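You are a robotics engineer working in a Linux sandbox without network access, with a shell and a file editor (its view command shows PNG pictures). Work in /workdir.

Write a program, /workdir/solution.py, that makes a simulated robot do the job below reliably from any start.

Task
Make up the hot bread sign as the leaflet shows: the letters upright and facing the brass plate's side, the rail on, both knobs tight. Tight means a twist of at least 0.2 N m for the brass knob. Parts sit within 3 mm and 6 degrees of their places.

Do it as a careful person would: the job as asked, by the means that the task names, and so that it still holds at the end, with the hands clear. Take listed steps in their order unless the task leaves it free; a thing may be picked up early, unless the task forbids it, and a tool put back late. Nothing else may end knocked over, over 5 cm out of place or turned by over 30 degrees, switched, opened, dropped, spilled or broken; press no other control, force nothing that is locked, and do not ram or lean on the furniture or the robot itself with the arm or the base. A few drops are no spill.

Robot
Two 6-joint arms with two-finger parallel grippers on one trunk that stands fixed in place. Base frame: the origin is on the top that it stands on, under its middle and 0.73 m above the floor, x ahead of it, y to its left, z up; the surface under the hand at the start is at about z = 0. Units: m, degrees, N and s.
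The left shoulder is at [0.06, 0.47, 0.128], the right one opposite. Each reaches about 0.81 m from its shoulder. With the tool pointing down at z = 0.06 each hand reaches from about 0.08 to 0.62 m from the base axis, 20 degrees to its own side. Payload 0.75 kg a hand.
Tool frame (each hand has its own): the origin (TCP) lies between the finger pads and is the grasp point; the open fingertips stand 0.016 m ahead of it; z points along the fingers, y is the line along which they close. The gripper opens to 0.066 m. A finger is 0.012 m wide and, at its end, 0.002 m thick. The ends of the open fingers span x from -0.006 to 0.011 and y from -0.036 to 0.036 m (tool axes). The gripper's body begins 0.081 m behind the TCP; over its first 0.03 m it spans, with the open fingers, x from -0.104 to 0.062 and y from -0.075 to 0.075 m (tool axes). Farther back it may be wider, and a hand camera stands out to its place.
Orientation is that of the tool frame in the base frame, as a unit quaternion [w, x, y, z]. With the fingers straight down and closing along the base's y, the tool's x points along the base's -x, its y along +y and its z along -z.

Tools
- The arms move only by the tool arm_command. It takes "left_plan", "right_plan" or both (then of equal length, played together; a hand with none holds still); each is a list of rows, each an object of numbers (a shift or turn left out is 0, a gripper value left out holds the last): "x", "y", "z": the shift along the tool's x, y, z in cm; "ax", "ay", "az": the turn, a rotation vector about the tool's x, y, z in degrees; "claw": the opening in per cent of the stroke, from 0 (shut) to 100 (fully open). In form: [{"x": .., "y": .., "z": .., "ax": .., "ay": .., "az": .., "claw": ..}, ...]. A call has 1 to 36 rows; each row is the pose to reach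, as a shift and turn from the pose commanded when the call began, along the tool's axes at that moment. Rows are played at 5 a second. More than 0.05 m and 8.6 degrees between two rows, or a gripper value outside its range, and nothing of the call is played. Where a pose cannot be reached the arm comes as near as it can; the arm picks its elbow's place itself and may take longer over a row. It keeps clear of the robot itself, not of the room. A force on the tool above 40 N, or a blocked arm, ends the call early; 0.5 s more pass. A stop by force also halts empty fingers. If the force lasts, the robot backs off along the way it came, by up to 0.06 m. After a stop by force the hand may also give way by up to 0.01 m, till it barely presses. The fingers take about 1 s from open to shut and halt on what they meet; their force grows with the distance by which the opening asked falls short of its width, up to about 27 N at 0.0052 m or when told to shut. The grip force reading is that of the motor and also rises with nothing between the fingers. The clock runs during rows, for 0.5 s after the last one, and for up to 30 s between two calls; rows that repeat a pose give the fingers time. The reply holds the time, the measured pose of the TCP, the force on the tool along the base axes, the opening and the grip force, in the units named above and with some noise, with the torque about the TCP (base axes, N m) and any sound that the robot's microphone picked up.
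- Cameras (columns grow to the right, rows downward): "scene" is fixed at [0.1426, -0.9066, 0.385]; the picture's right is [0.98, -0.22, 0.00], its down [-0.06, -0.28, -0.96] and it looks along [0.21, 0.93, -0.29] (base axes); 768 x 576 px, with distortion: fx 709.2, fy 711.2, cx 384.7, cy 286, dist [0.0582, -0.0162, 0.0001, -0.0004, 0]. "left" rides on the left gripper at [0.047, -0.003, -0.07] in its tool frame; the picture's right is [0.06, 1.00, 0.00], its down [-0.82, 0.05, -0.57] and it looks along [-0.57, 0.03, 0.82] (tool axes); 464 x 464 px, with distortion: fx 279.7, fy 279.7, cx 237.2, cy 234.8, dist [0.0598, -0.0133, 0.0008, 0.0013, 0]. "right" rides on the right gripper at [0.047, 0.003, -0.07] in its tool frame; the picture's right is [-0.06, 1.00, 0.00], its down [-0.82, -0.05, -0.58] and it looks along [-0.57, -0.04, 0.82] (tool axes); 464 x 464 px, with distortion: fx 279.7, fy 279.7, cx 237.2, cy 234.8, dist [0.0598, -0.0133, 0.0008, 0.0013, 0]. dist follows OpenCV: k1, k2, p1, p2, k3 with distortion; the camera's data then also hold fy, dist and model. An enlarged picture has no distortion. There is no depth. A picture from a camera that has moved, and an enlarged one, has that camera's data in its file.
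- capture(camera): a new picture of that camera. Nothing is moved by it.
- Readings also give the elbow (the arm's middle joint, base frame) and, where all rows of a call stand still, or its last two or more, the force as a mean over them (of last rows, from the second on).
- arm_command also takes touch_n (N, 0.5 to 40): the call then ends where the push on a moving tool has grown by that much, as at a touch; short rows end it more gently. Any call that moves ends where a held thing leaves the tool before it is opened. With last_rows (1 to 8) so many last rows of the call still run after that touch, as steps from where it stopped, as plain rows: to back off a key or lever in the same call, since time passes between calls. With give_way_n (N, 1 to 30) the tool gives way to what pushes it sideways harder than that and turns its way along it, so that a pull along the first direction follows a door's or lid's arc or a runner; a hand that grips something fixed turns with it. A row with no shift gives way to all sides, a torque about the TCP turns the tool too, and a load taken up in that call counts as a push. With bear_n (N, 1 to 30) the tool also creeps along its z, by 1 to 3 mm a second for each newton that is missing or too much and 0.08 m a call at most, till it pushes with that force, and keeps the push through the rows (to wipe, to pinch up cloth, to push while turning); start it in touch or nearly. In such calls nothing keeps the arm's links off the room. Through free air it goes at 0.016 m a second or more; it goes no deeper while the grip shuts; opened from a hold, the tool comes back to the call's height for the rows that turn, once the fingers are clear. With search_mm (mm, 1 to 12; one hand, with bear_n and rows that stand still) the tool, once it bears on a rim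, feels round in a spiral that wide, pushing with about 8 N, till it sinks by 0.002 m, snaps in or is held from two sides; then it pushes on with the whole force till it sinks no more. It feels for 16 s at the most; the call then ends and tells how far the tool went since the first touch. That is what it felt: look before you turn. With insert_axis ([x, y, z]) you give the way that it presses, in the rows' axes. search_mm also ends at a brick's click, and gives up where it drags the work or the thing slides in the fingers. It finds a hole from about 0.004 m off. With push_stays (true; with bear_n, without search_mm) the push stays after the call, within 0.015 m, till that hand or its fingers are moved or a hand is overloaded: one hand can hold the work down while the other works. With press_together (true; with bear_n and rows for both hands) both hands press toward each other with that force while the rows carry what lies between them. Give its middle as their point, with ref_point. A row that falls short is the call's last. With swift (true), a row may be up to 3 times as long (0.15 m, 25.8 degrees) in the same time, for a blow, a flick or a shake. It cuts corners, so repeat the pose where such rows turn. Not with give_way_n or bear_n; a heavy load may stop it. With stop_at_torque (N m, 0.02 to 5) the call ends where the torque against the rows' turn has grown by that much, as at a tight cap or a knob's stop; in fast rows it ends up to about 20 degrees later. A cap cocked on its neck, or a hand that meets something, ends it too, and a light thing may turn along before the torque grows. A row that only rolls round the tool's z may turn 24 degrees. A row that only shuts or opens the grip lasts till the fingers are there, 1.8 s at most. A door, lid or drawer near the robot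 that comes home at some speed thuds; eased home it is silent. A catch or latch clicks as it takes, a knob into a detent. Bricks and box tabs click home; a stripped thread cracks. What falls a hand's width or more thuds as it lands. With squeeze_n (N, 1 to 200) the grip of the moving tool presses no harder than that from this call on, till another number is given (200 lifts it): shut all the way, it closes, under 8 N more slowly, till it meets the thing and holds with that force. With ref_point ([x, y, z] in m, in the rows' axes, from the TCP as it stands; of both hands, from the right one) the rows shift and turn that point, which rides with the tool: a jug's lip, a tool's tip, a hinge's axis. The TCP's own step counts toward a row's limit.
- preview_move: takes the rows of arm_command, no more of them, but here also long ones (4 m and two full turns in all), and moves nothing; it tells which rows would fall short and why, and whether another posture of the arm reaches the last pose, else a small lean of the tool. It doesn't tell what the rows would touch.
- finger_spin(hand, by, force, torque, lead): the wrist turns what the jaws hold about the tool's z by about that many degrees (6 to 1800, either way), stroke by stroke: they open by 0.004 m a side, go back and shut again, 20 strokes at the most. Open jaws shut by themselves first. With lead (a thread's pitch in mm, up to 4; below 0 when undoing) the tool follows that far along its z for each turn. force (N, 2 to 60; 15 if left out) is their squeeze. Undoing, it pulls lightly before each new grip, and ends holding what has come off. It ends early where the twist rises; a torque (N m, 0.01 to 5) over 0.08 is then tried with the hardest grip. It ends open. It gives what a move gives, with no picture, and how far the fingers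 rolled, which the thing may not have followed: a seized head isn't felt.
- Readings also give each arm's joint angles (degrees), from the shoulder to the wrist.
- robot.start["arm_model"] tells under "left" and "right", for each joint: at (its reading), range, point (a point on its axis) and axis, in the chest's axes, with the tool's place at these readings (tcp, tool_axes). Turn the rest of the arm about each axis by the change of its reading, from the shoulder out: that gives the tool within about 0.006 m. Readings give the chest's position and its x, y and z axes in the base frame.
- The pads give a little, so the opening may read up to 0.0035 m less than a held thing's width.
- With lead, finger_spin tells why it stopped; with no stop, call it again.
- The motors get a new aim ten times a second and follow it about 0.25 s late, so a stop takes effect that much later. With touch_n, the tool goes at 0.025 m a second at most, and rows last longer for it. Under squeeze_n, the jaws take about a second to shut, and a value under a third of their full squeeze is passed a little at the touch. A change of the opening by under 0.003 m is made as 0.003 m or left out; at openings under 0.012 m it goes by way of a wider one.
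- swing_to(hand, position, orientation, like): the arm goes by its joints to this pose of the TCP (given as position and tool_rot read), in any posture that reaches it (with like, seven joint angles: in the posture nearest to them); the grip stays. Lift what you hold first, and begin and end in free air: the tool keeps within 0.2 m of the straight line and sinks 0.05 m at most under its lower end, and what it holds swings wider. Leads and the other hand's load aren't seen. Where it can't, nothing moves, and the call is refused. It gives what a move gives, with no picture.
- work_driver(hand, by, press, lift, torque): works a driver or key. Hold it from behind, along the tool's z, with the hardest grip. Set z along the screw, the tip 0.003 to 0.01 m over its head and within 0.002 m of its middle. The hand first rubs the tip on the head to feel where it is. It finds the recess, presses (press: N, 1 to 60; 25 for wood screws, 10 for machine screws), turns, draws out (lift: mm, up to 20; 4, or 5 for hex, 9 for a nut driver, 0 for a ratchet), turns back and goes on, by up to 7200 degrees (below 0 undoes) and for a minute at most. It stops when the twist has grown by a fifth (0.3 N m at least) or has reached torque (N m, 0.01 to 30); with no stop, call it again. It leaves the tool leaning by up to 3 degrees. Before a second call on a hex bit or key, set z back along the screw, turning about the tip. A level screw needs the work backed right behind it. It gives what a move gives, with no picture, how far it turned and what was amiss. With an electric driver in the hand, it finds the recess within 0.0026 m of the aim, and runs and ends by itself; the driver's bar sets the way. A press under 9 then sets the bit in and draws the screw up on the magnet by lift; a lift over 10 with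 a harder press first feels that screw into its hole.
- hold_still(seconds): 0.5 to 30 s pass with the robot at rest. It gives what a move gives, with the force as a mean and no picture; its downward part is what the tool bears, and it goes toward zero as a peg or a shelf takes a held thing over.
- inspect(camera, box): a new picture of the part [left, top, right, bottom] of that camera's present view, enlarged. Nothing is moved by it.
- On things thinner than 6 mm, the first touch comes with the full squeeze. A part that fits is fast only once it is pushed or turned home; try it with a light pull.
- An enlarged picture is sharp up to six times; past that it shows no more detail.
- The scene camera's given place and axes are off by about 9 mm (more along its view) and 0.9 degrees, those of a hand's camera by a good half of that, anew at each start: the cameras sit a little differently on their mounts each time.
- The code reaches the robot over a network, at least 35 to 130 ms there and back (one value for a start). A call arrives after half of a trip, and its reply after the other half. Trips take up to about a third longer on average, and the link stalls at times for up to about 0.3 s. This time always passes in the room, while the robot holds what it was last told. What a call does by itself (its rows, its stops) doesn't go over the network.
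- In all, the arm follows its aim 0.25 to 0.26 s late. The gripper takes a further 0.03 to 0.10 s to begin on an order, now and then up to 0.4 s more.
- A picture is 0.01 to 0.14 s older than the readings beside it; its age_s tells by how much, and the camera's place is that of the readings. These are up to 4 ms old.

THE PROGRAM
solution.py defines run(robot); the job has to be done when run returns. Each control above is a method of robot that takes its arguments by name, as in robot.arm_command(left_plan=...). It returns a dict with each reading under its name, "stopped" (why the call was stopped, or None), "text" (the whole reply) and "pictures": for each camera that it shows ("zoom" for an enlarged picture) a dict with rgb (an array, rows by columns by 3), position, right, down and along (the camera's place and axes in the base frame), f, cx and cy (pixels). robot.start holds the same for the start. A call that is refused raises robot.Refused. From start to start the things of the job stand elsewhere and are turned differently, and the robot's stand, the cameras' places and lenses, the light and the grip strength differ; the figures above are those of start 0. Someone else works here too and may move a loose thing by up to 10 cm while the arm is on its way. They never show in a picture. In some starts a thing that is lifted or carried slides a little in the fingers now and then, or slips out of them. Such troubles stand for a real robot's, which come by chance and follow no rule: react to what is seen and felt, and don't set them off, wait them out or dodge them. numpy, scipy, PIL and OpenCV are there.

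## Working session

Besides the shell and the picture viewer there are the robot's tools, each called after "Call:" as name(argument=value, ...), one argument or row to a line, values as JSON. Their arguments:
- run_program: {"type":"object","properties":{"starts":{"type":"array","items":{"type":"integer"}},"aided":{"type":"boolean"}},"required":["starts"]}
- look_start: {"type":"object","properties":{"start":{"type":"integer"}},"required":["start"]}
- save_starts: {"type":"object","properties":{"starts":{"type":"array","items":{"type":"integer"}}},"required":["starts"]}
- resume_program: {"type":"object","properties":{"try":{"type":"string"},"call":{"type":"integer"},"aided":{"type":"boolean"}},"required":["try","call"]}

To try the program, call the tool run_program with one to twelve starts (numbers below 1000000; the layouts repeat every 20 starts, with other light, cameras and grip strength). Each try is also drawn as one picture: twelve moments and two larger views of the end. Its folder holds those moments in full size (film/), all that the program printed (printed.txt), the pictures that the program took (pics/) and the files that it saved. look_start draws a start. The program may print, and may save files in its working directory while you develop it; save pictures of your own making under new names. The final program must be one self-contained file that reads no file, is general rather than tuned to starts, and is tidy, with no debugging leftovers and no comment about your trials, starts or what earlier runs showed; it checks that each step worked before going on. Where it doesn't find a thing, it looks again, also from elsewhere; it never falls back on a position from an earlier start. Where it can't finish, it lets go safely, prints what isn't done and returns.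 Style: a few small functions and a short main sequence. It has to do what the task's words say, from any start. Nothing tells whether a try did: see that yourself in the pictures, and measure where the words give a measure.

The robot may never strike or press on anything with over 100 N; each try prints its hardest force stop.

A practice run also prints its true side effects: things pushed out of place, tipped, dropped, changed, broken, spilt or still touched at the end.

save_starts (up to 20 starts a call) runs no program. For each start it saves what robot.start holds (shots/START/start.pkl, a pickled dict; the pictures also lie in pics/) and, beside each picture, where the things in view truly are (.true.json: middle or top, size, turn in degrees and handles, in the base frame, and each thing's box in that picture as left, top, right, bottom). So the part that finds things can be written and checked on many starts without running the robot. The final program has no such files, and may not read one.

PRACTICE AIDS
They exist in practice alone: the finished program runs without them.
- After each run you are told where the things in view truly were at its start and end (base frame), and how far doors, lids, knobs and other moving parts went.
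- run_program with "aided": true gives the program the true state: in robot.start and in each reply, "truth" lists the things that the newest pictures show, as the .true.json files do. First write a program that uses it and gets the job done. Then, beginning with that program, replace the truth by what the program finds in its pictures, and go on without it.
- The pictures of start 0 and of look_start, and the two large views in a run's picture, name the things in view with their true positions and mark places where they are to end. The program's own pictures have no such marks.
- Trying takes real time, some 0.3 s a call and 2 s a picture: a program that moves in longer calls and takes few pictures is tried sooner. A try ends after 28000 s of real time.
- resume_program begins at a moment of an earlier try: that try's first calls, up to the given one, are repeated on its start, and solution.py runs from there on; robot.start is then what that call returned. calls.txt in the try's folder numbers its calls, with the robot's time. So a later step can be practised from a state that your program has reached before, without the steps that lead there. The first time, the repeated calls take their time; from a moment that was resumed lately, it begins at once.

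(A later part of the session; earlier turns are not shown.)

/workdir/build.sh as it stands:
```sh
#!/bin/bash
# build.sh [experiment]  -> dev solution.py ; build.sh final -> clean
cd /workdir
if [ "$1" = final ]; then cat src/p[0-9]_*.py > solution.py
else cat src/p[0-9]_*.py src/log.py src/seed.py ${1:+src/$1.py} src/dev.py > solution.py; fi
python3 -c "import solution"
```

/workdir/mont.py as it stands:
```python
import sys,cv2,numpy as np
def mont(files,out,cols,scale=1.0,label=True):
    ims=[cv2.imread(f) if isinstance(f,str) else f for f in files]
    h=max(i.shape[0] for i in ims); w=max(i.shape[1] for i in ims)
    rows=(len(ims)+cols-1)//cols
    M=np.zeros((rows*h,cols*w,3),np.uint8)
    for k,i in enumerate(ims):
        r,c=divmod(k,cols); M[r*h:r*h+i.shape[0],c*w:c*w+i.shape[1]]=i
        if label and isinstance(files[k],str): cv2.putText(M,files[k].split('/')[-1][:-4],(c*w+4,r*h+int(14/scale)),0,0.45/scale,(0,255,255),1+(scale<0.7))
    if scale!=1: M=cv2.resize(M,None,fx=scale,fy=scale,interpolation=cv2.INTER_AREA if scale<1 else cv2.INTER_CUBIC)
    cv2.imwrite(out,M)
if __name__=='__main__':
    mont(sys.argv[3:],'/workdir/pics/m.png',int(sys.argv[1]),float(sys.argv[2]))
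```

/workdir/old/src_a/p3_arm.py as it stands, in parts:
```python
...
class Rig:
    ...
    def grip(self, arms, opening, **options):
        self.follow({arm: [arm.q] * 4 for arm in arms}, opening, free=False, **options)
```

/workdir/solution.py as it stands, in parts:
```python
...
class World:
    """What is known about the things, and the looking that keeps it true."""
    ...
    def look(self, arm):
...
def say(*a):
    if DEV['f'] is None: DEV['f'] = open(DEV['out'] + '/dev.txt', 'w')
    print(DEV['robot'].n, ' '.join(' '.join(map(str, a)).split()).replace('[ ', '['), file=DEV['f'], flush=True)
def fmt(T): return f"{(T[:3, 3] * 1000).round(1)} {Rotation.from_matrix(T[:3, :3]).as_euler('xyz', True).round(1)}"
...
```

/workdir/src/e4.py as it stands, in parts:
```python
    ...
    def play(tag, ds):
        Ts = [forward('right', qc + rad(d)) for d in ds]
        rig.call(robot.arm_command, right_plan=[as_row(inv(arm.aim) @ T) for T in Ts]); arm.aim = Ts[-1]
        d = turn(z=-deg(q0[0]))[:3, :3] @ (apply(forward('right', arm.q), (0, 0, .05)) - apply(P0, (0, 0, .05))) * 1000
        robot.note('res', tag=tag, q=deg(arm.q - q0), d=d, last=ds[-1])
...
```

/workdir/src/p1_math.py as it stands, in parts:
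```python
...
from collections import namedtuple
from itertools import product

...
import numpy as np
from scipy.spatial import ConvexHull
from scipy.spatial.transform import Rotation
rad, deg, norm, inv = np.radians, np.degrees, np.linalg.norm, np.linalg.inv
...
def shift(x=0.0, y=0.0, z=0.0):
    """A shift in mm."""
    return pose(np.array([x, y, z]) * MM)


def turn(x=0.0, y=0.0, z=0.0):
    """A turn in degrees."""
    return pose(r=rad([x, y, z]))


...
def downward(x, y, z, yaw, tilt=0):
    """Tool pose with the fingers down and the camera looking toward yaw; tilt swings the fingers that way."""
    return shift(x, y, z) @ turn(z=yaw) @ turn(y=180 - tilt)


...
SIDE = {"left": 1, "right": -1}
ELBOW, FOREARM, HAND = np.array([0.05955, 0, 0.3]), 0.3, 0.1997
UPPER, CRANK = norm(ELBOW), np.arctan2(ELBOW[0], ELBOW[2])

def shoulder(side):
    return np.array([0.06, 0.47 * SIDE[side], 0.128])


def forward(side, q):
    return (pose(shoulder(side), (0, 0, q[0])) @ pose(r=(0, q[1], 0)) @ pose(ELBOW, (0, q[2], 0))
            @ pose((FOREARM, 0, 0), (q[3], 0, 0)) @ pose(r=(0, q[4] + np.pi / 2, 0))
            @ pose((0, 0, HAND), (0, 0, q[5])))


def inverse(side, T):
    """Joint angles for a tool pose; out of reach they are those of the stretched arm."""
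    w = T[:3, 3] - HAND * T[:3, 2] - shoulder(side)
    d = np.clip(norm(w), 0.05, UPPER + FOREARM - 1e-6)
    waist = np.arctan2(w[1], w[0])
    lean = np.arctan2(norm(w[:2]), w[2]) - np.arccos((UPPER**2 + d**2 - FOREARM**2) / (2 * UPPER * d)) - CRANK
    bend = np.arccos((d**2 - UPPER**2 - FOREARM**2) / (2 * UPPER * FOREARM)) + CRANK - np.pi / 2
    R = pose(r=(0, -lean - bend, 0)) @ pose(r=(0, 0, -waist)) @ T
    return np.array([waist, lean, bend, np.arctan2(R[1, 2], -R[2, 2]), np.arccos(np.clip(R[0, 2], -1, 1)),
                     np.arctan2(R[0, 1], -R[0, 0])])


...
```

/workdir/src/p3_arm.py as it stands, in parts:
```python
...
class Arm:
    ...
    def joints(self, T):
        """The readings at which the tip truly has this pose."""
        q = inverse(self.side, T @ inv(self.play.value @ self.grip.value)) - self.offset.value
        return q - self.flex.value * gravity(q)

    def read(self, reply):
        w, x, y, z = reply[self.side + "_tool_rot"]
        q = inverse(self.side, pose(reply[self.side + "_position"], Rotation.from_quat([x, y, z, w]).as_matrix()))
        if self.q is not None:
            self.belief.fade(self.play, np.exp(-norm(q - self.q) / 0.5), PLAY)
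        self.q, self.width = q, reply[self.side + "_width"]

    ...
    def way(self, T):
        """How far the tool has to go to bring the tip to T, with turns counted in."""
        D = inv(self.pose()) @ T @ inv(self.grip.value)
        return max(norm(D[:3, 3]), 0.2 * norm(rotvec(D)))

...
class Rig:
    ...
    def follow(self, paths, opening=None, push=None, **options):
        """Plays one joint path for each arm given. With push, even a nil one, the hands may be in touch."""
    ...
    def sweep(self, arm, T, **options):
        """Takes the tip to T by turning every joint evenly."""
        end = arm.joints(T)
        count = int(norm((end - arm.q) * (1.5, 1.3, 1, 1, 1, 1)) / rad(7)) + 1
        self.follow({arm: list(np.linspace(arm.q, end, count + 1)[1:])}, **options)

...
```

```bash
cd /workdir && cat runs/015_start0/dev.txt | cut -c1-220
```

```text
2 start 365.0 149.6 lag 0.0 -0.026 [0.304, -0.1979, 0.1158] [-4.1, -3.3, -1.0] 0.0244 27.0 [([0.294, -0.003, 0.048], -87.0), ([0.305, -0.195, 0.099], -89.0)]
6 stroke 373.9 -100.0 lag 0.26 -0.011 [0.3042, -0.1981, 0.1158] [-3.6, -6.5, 0.0] 0.0244 27.0 [([0.294, -0.003, 0.048], -87.0), ([0.305, -0.195, 0.099], -139.0)]
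7 tight 375.5 -96.1 lag 0.28 -0.035 [0.3043, -0.1981, 0.1158] [6.8, 6.0, -1.1] 0.0244 26.9 [([0.294, -0.003, 0.048], -87.0), ([0.305, -0.195, 0.099], -143.0)]
8 tight 377.1 -92.3 lag 0.51 -0.027 [0.3042, -0.1981, 0.1158] [-4.0, -5.4, -1.0] 0.0244 26.1 [([0.294, -0.003, 0.048], -87.0), ([0.305, -0.195, 0.099], -147.0)]
9 tight 378.7 -88.1 lag 0.36 -0.04 [0.3042, -0.1981, 0.1158] [-5.4, -6.8, 0.0] 0.0244 26.7 [([0.294, -0.003, 0.048], -87.0), ([0.305, -0.195, 0.099], -151.0)]
10 tight 380.3 -84.8 lag 0.99 -0.149 [0.3042, -0.1981, 0.1158] [0.4, 0.9, 0.0] 0.0244 26.7 [([0.294, -0.003, 0.048], -87.0), ([0.305, -0.195, 0.099], -155.0)]
11 tight 381.9 -80.5 lag 0.75 -0.17 [0.3042, -0.1981, 0.1158] [-2.9, -3.5, 0.6] 0.0244 27.4 [([0.294, -0.003, 0.048], -87.0), ([0.305, -0.195, 0.099], -159.0)]
12 tight 383.6 -76.7 lag 0.94 -0.221 [0.3041, -0.1981, 0.1159] [-2.0, -3.4, 0.7] 0.0244 26.9 [([0.294, -0.003, 0.048], -87.0), ([0.305, -0.195, 0.099], -162.0)]
13 tight 385.2 -72.8 lag 1.04 -0.262 [0.3042, -0.1981, 0.1158] [5.6, 5.1, -1.2] 0.0244 26.9 [([0.294, -0.003, 0.048], -87.0), ([0.305, -0.195, 0.099], -166.0)]
14 tight 386.8 -69.2 lag 1.45 -0.386 [0.3041, -0.198, 0.1158] [2.1, 1.3, -0.8] 0.0244 26.8 [([0.294, -0.003, 0.048], -87.0), ([0.305, -0.195, 0.099], -168.0)]
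15 tight 388.6 -65.7 lag 1.87 -0.376 [0.3042, -0.1983, 0.1158] [12.0, 11.5, 1.6] 0.0244 26.9 [([0.294, -0.003, 0.048], -87.0), ([0.305, -0.195, 0.099], -171.0)]
16 tight 390.4 -61.4 lag 1.63 -0.34 [0.3045, -0.1987, 0.1159] [-2.0, -5.7, -0.1] 0.0246 27.5 [([0.294, -0.003, 0.048], -87.0), ([0.305, -0.195, 0.099], -171.0)]
17 tight 392.3 -57.1 lag 1.33 -0.31 [0.3044, -0.1998, 0.1158] [10.6, 8.3, 3.1] 0.0249 26.6 [([0.294, -0.003, 0.048], -87.0), ([0.305, -0.195, 0.099], -171.0)]
18 tight 394.1 -52.8 lag 1.04 -0.158 [0.3046, -0.2002, 0.1157] [-6.0, -9.8, 7.7] 0.0246 27.0 [([0.294, -0.003, 0.048], -87.0), ([0.305, -0.195, 0.099], -171.0)]
19 tight 395.7 -48.8 lag 0.97 -0.206 [0.3044, -0.2011, 0.1159] [8.0, 3.6, 3.7] 0.0244 27.5 [([0.294, -0.003, 0.048], -87.0), ([0.306, -0.195, 0.099], -172.0)]
20 tight 397.4 -45.3 lag 1.54 -0.309 [0.3044, -0.2014, 0.1159] [-2.3, -8.0, 5.2] 0.0241 26.9 [([0.295, -0.003, 0.048], -87.0), ([0.306, -0.194, 0.099], -172.0)]
21 tight 399.2 -41.1 lag 1.32 -0.322 [0.3046, -0.2022, 0.1157] [0.5, -6.4, 2.6] 0.0241 27.6 [([0.295, -0.002, 0.048], -87.0), ([0.306, -0.194, 0.099], -172.0)]
22 tight 401.0 -36.6 lag 0.82 -0.172 [0.3049, -0.2022, 0.1158] [4.8, 0.0, 4.8] 0.0235 26.8 [([0.295, -0.001, 0.048], -87.0), ([0.307, -0.193, 0.098], -172.0)]
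23 tight 402.6 -32.4 lag 0.58 -0.124 [0.3047, -0.2023, 0.1158] [-5.1, -11.5, 4.2] 0.0226 27.1 [([0.295, -0.001, 0.048], -86.0), ([0.307, -0.192, 0.098], -172.0)]
24 tight 404.2 -28.8 lag 1.01 -0.186 [0.3047, -0.2024, 0.1158] [1.6, -4.3, 3.5] 0.022 26.9 [([0.296, 0.0, 0.048], -86.0), ([0.308, -0.192, 0.099], -172.0)]
25 tight 405.9 -25.1 lag 1.29 -0.249 [0.3047, -0.2023, 0.1158] [-8.1, -13.4, 3.3] 0.0215 27.2 [([0.296, 0.0, 0.048], -86.0), ([0.309, -0.191, 0.099], -172.0)]
26 tight 407.7 -20.9 lag 1.14 -0.201 [0.3043, -0.2026, 0.1158] [-5.6, -12.3, 2.5] 0.0209 27.0 [([0.296, 0.001, 0.048], -86.0), ([0.309, -0.191, 0.098], -172.0)]
27 tight 409.3 -16.6 lag 0.82 -0.232 [0.3043, -0.2023, 0.1159] [-3.7, -10.4, 0.4] 0.0191 26.7 [([0.297, 0.002, 0.048], -86.0), ([0.31, -0.19, 0.099], -172.0)]
28 tight 411.0 -12.4 lag 0.61 -0.12 [0.3043, -0.2021, 0.116] [-8.0, -13.1, 10.6] 0.0157 24.6 [([0.298, 0.003, 0.048], -86.0), ([0.312, -0.188, 0.099], -172.0)]
29 REPLY {'stopped': 'stopped in row 5 (right hand): the held thing left the tool; the commanded pose is now the measured one', 'stopped in row 5 (right hand)': 'the held thing left the tool; the commanded pose is now th
30 TROUBLE the arm fell short: stopped in row 5 (right hand): the held thing left the tool; the commanded pose is now the measured one
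30 stop 414.0 -8.2 lag -0.04 0.013 [0.3048, -0.2027, 0.1172] [-7.0, -6.7, -6.7] 0.0 19.0 [([0.299, 0.006, 0.048], -85.0), ([0.314, -0.185, 0.098], -171.0)]
31 open 415.4 -8.2 lag -0.05 0.015 [0.3034, -0.2016, 0.1173] [-5.8, -3.5, -5.0] 0.038 0.1 [([0.299, 0.006, 0.048], -85.0), ([0.314, -0.185, 0.098], -171.0)]
31 END real 73 cpu 0
```

```bash
cd /workdir && cat src/e5.py && ls runs/008_start20 runs/008_start20/pics | head -50 && python3 mont.py 4 0.8 runs/008_start22/pics/*left.png runs/008_start22/pics/*right.png
```

```text
SURVEY = [(0.26, 0.45, 0.30, 5, -15), (0.25, 0.33, 0.30, -35, -15), (0.15, 0.27, 0.30, -75, -15), (0.22, 0.14, 0.30, -5, -15), (0.2, 0.3, 0.22, 10, -10)]
def run(robot):
    w = World(robot); rig = w.rig
    for arm in rig.arms: rig.swing(arm, arm.joints(shift(z=0.02) @ arm.pose()))
    for x, y, z, yaw, tilt in SURVEY:
        rig.follow({arm: arm.sweep(downward(x, y * SIDE[arm.side], z, yaw * SIDE[arm.side], tilt)) for arm in rig.arms})
        for arm in rig.arms: w.look(arm)
runs/008_start20:
calls.txt
dev.txt
f001.jpg
f002.jpg
film
film.png
log.pkl
pics
printed.txt
solution.py

runs/008_start20/pics:
000_left.json
000_left.png
000_right.json
000_right.png
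000_scene.json
000_scene.png
004_left.json
004_left.png
005_right.json
005_right.png
008_left.json
008_left.png
009_right.json
009_right.png
011_left.json
011_left.png
012_right.json
012_right.png
015_left.json
015_left.png
016_right.json
016_right.png
018_left.json
018_left.png
019_right.json
019_right.png
```

View /workdir/pics/m.png

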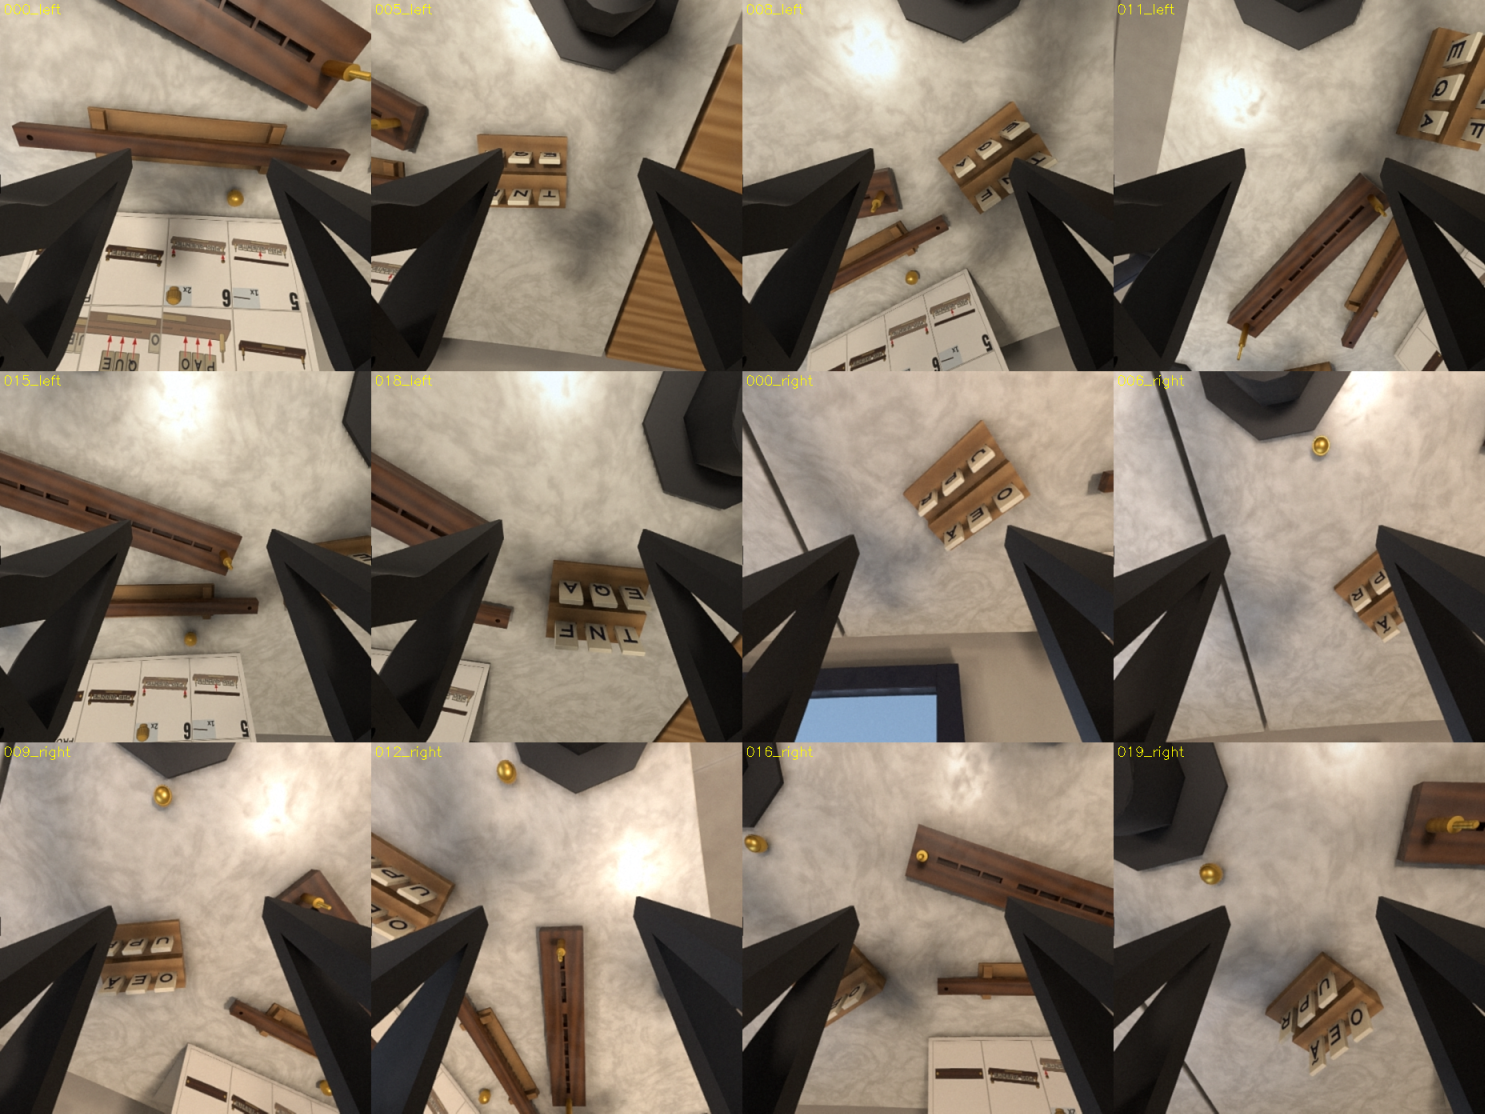

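```bash
cd /workdir && python3 mont.py 2 1.0 shots/11/pics/000_scene.png shots/10/pics/000_scene.png shots/14/pics/000_scene.png shots/6/pics/000_scene.png
```

```text
(no output)
```

View /workdir/pics/m.png

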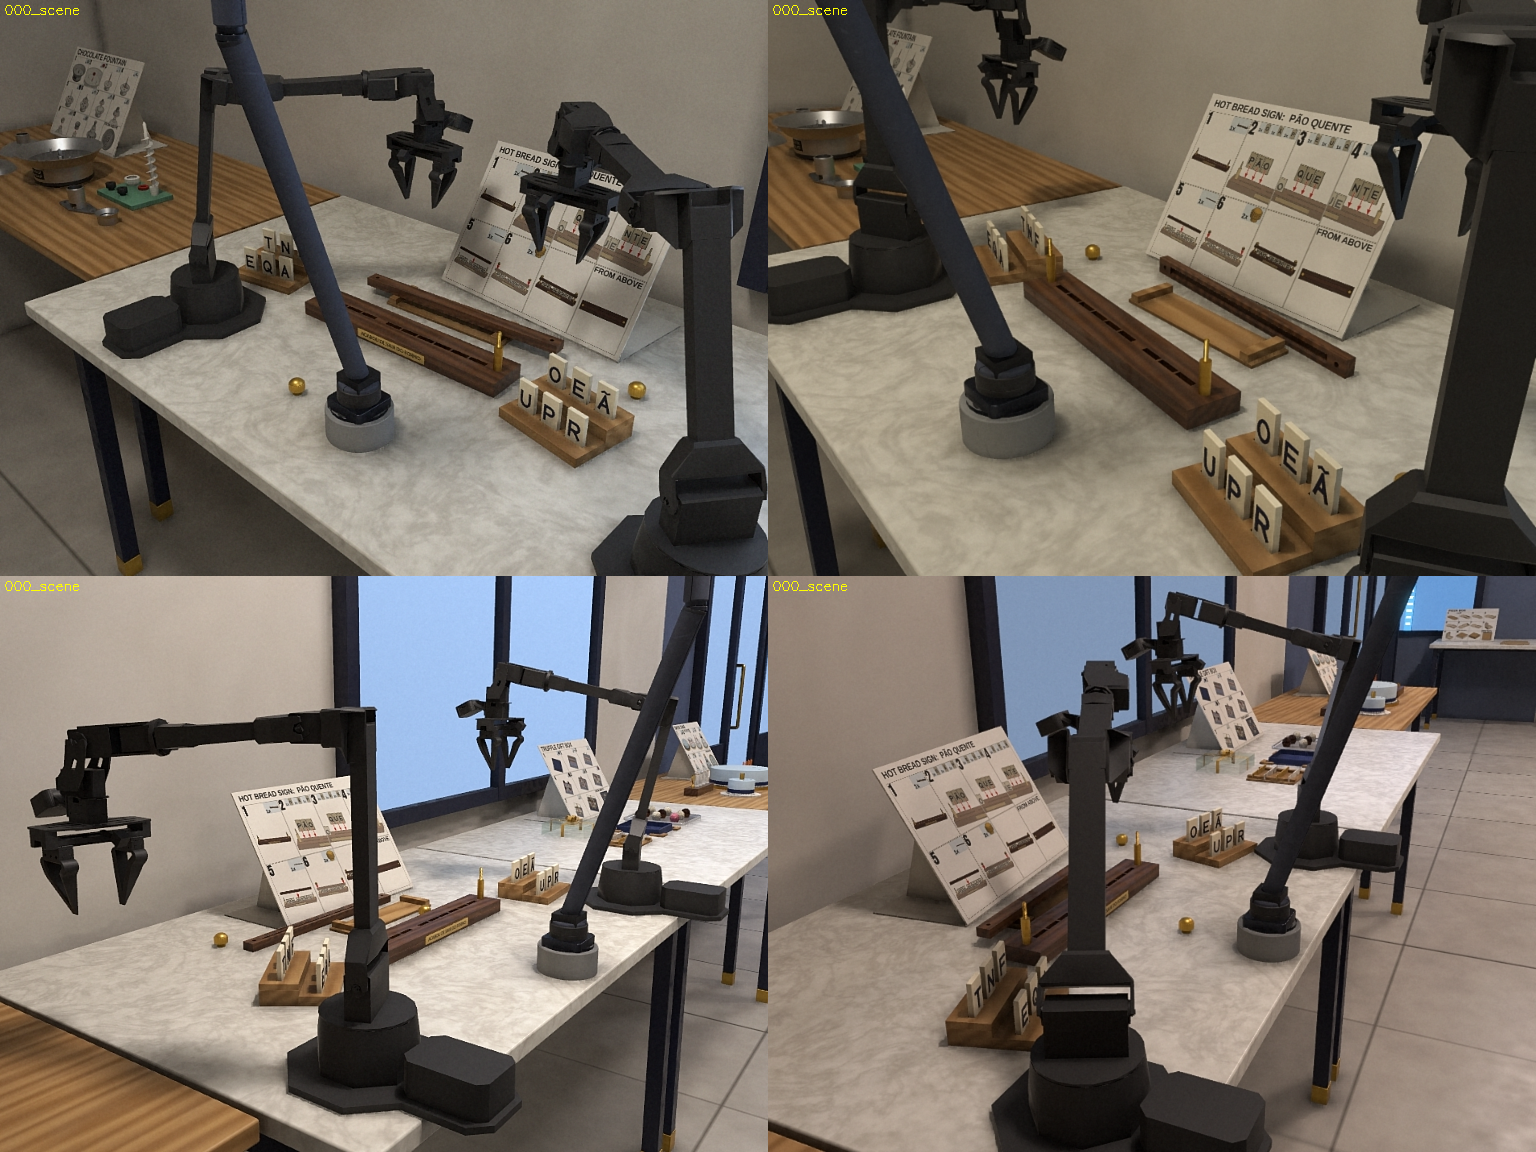

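```bash
cd /workdir && python3 - <<'E'
import re
def sub(f,a,b,c=1):
    s=open(f).read(); assert a in s,(f,a); open(f,'w').write(s.replace(a,b,c))
sub('src/p1_math.py','from itertools import product','from functools import lru_cache\nfrom itertools import product')
sub('src/p1_math.py','from scipy.spatial import ConvexHull','from scipy.optimize import linear_sum_assignment\nfrom scipy.spatial import ConvexHull')
sub('src/p1_math.py','''UPPER, CRANK = norm(ELBOW), np.arctan2(ELBOW[0], ELBOW[2])''','''UPPER, CRANK, STRETCH = norm(ELBOW), np.arctan2(ELBOW[0], ELBOW[2]), 0.602''')
sub('src/p1_math.py','''def inverse(side, T):
    """Joint angles for a tool pose; out of reach they are those of the stretched arm."""
    w = T[:3, 3] - HAND * T[:3, 2] - shoulder(side)
    d = np.clip(norm(w), 0.05, UPPER + FOREARM - 1e-6)''','''def wrist(side, T):
    return T[:3, 3] - HAND * T[:3, 2] - shoulder(side)


def inverse(side, T, most=UPPER + FOREARM - 1e-6):
    """Joint angles for a tool pose; the wrist comes no farther from the shoulder than the most given."""
    w = wrist(side, T)
    d = np.clip(norm(w), 0.05, most)''')
sub('src/p3_arm.py','''q = inverse(self.side, T @ inv(self.play.value @ self.grip.value)) - self.offset.value''','''q = inverse(self.side, T @ inv(self.play.value @ self.grip.value), STRETCH) - self.offset.value''')
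sub('src/p3_arm.py','''        """Takes the tip to T by turning every joint evenly."""
        end = arm.joints(T)
        count = int(norm((end - arm.q) * (1.5, 1.3, 1, 1, 1, 1)) / rad(7)) + 1
        self.follow({arm: list(np.linspace(arm.q, end, count + 1)[1:])}, **options)''','''        """Takes the tip to T by turning every joint about evenly, without a dip on the way."""
        end = arm.joints(T)
        count = int(norm((end - arm.q) * (1.5, 1.3, 1, 1, 1, 1)) / rad(7)) + 2
        path = np.array([forward(arm.side, q) for q in np.linspace(arm.q, end, count)])
        path[:, 2, 3] = np.linspace(path[0, 2, 3], path[-1, 2, 3], count)
        self.follow({arm: [inverse(arm.side, P) for P in path[1:]]}, **options)''')
E
cat > src/e11.py <<'E'
LIMITS = rad([(-110, -85, -88, -150, -95, -165), (110, 66, 80, 150, 120, 165)])
def excess(value, easy, most):
    part = np.maximum((value - easy) / (most - easy), 0)
    return np.inf if np.max(part) > 1 else float(np.sum(part**2))
def strain(arm, T):
    return excess(norm(wrist(arm.side, shift(z=25) @ T)), 0.52, 0.6) + excess(inverse(arm.side, T), 0.6 * LIMITS, LIMITS)
def run(robot):
    w = World(robot); rig = w.rig
    park = lambda arm: rig.sweep(arm, downward(260, 490 * SIDE[arm.side], 300, 0))
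    for arm in rig.arms: park(arm); w.look(arm)
    for arm in rig.arms:
        s = SIDE[arm.side]
        for x, y, yaws in [(260, 400, [0]), (500, 400, [0]), (480, 80, [0, -20]), (260, 60, [0, -20]), (60, 230, [-60, -90, -120]), (300, 60, [-90]), (450, 250, [-60, -90]), (380, 500, [-60, -90])]:
            opts = [shift(x, y * s) @ turn(z=yaw * s) @ downward(-400 * np.tan(rad(16 + t)), 0, 400, 0, t) @ shift(-47, 0, 70) for yaw in yaws for t in (-10, 0, 10, 20, 28)]
            T = min(opts, key=lambda T: strain(arm, T) + 8 * (1 + T[2, 2]))
            say(arm.side, x, y, fmt(T), strain(arm, T), deg(inverse(arm.side, T)).round())
            rig.sweep(arm, T); w.look(arm)
        park(arm)
E
./build.sh e11 && cat > /tmp/t.py <<'E'
import sys; sys.path.insert(0,'/workdir')
from solution import *
class A: side='left'
arm=A; s=1
for x, y, yaws in [(260, 400, [0]), (500, 400, [0]), (480, 80, [0, -20]), (260, 60, [0, -20]), (60, 230, [-60, -90, -120]), (300, 60, [-90]), (450, 250, [-60, -90]), (380, 500, [-60, -90])]:
    opts = [shift(x, y * s) @ turn(z=yaw * s) @ downward(-400 * np.tan(rad(16 + t)), 0, 400, 0, t) @ shift(-47, 0, 70) for yaw in yaws for t in (-10, 0, 10, 20, 28)]
    T = min(opts, key=lambda T: strain(arm, T) + 8 * (1 + T[2, 2]))
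    print(x, y, fmt(T), round(strain(arm, T),2), deg(inverse(arm.side, T)).round())
E
python3 /tmp/t.py
```

```text
260 400 [192.3 400.  330. ] [180.   0. 180.] 0.77 [-28. -35.  11.   0. 114. -28.]
500 400 [363.3 400.  339.2] [180.  10. 180.] 0.35 [-15. -12.  -8.   3. 100. -14.]
480 80 [270.9 156.1 350.3] [180.  20. 160.] 0.33 [-63.  -3. -18.  14.  96. -40.]
260 60 [131.6 106.7 339.2] [180.  10. 160.] 0.93 [-84.   3. -25.   9. 107. -61.]
60 230 [ 93.8 288.6 330. ] [180.   0.  60.] 0.78 [-79. -29.   8.  -0. 112.  41.]
300 60 [300.  196.7 339.2] [180.  10.  90.] 0.58 [-45.  -0. -21.  -7. 104.  43.]
450 250 [381.7 368.3 339.2] [180.  10. 120.] 0.45 [-13.  -5. -15.  -7. 103.  45.]
380 500 [346.2 558.6 330. ] [180.   0. 120.] 0.59 [ 17.  -8. -10.  -0. 109.  77.]
```

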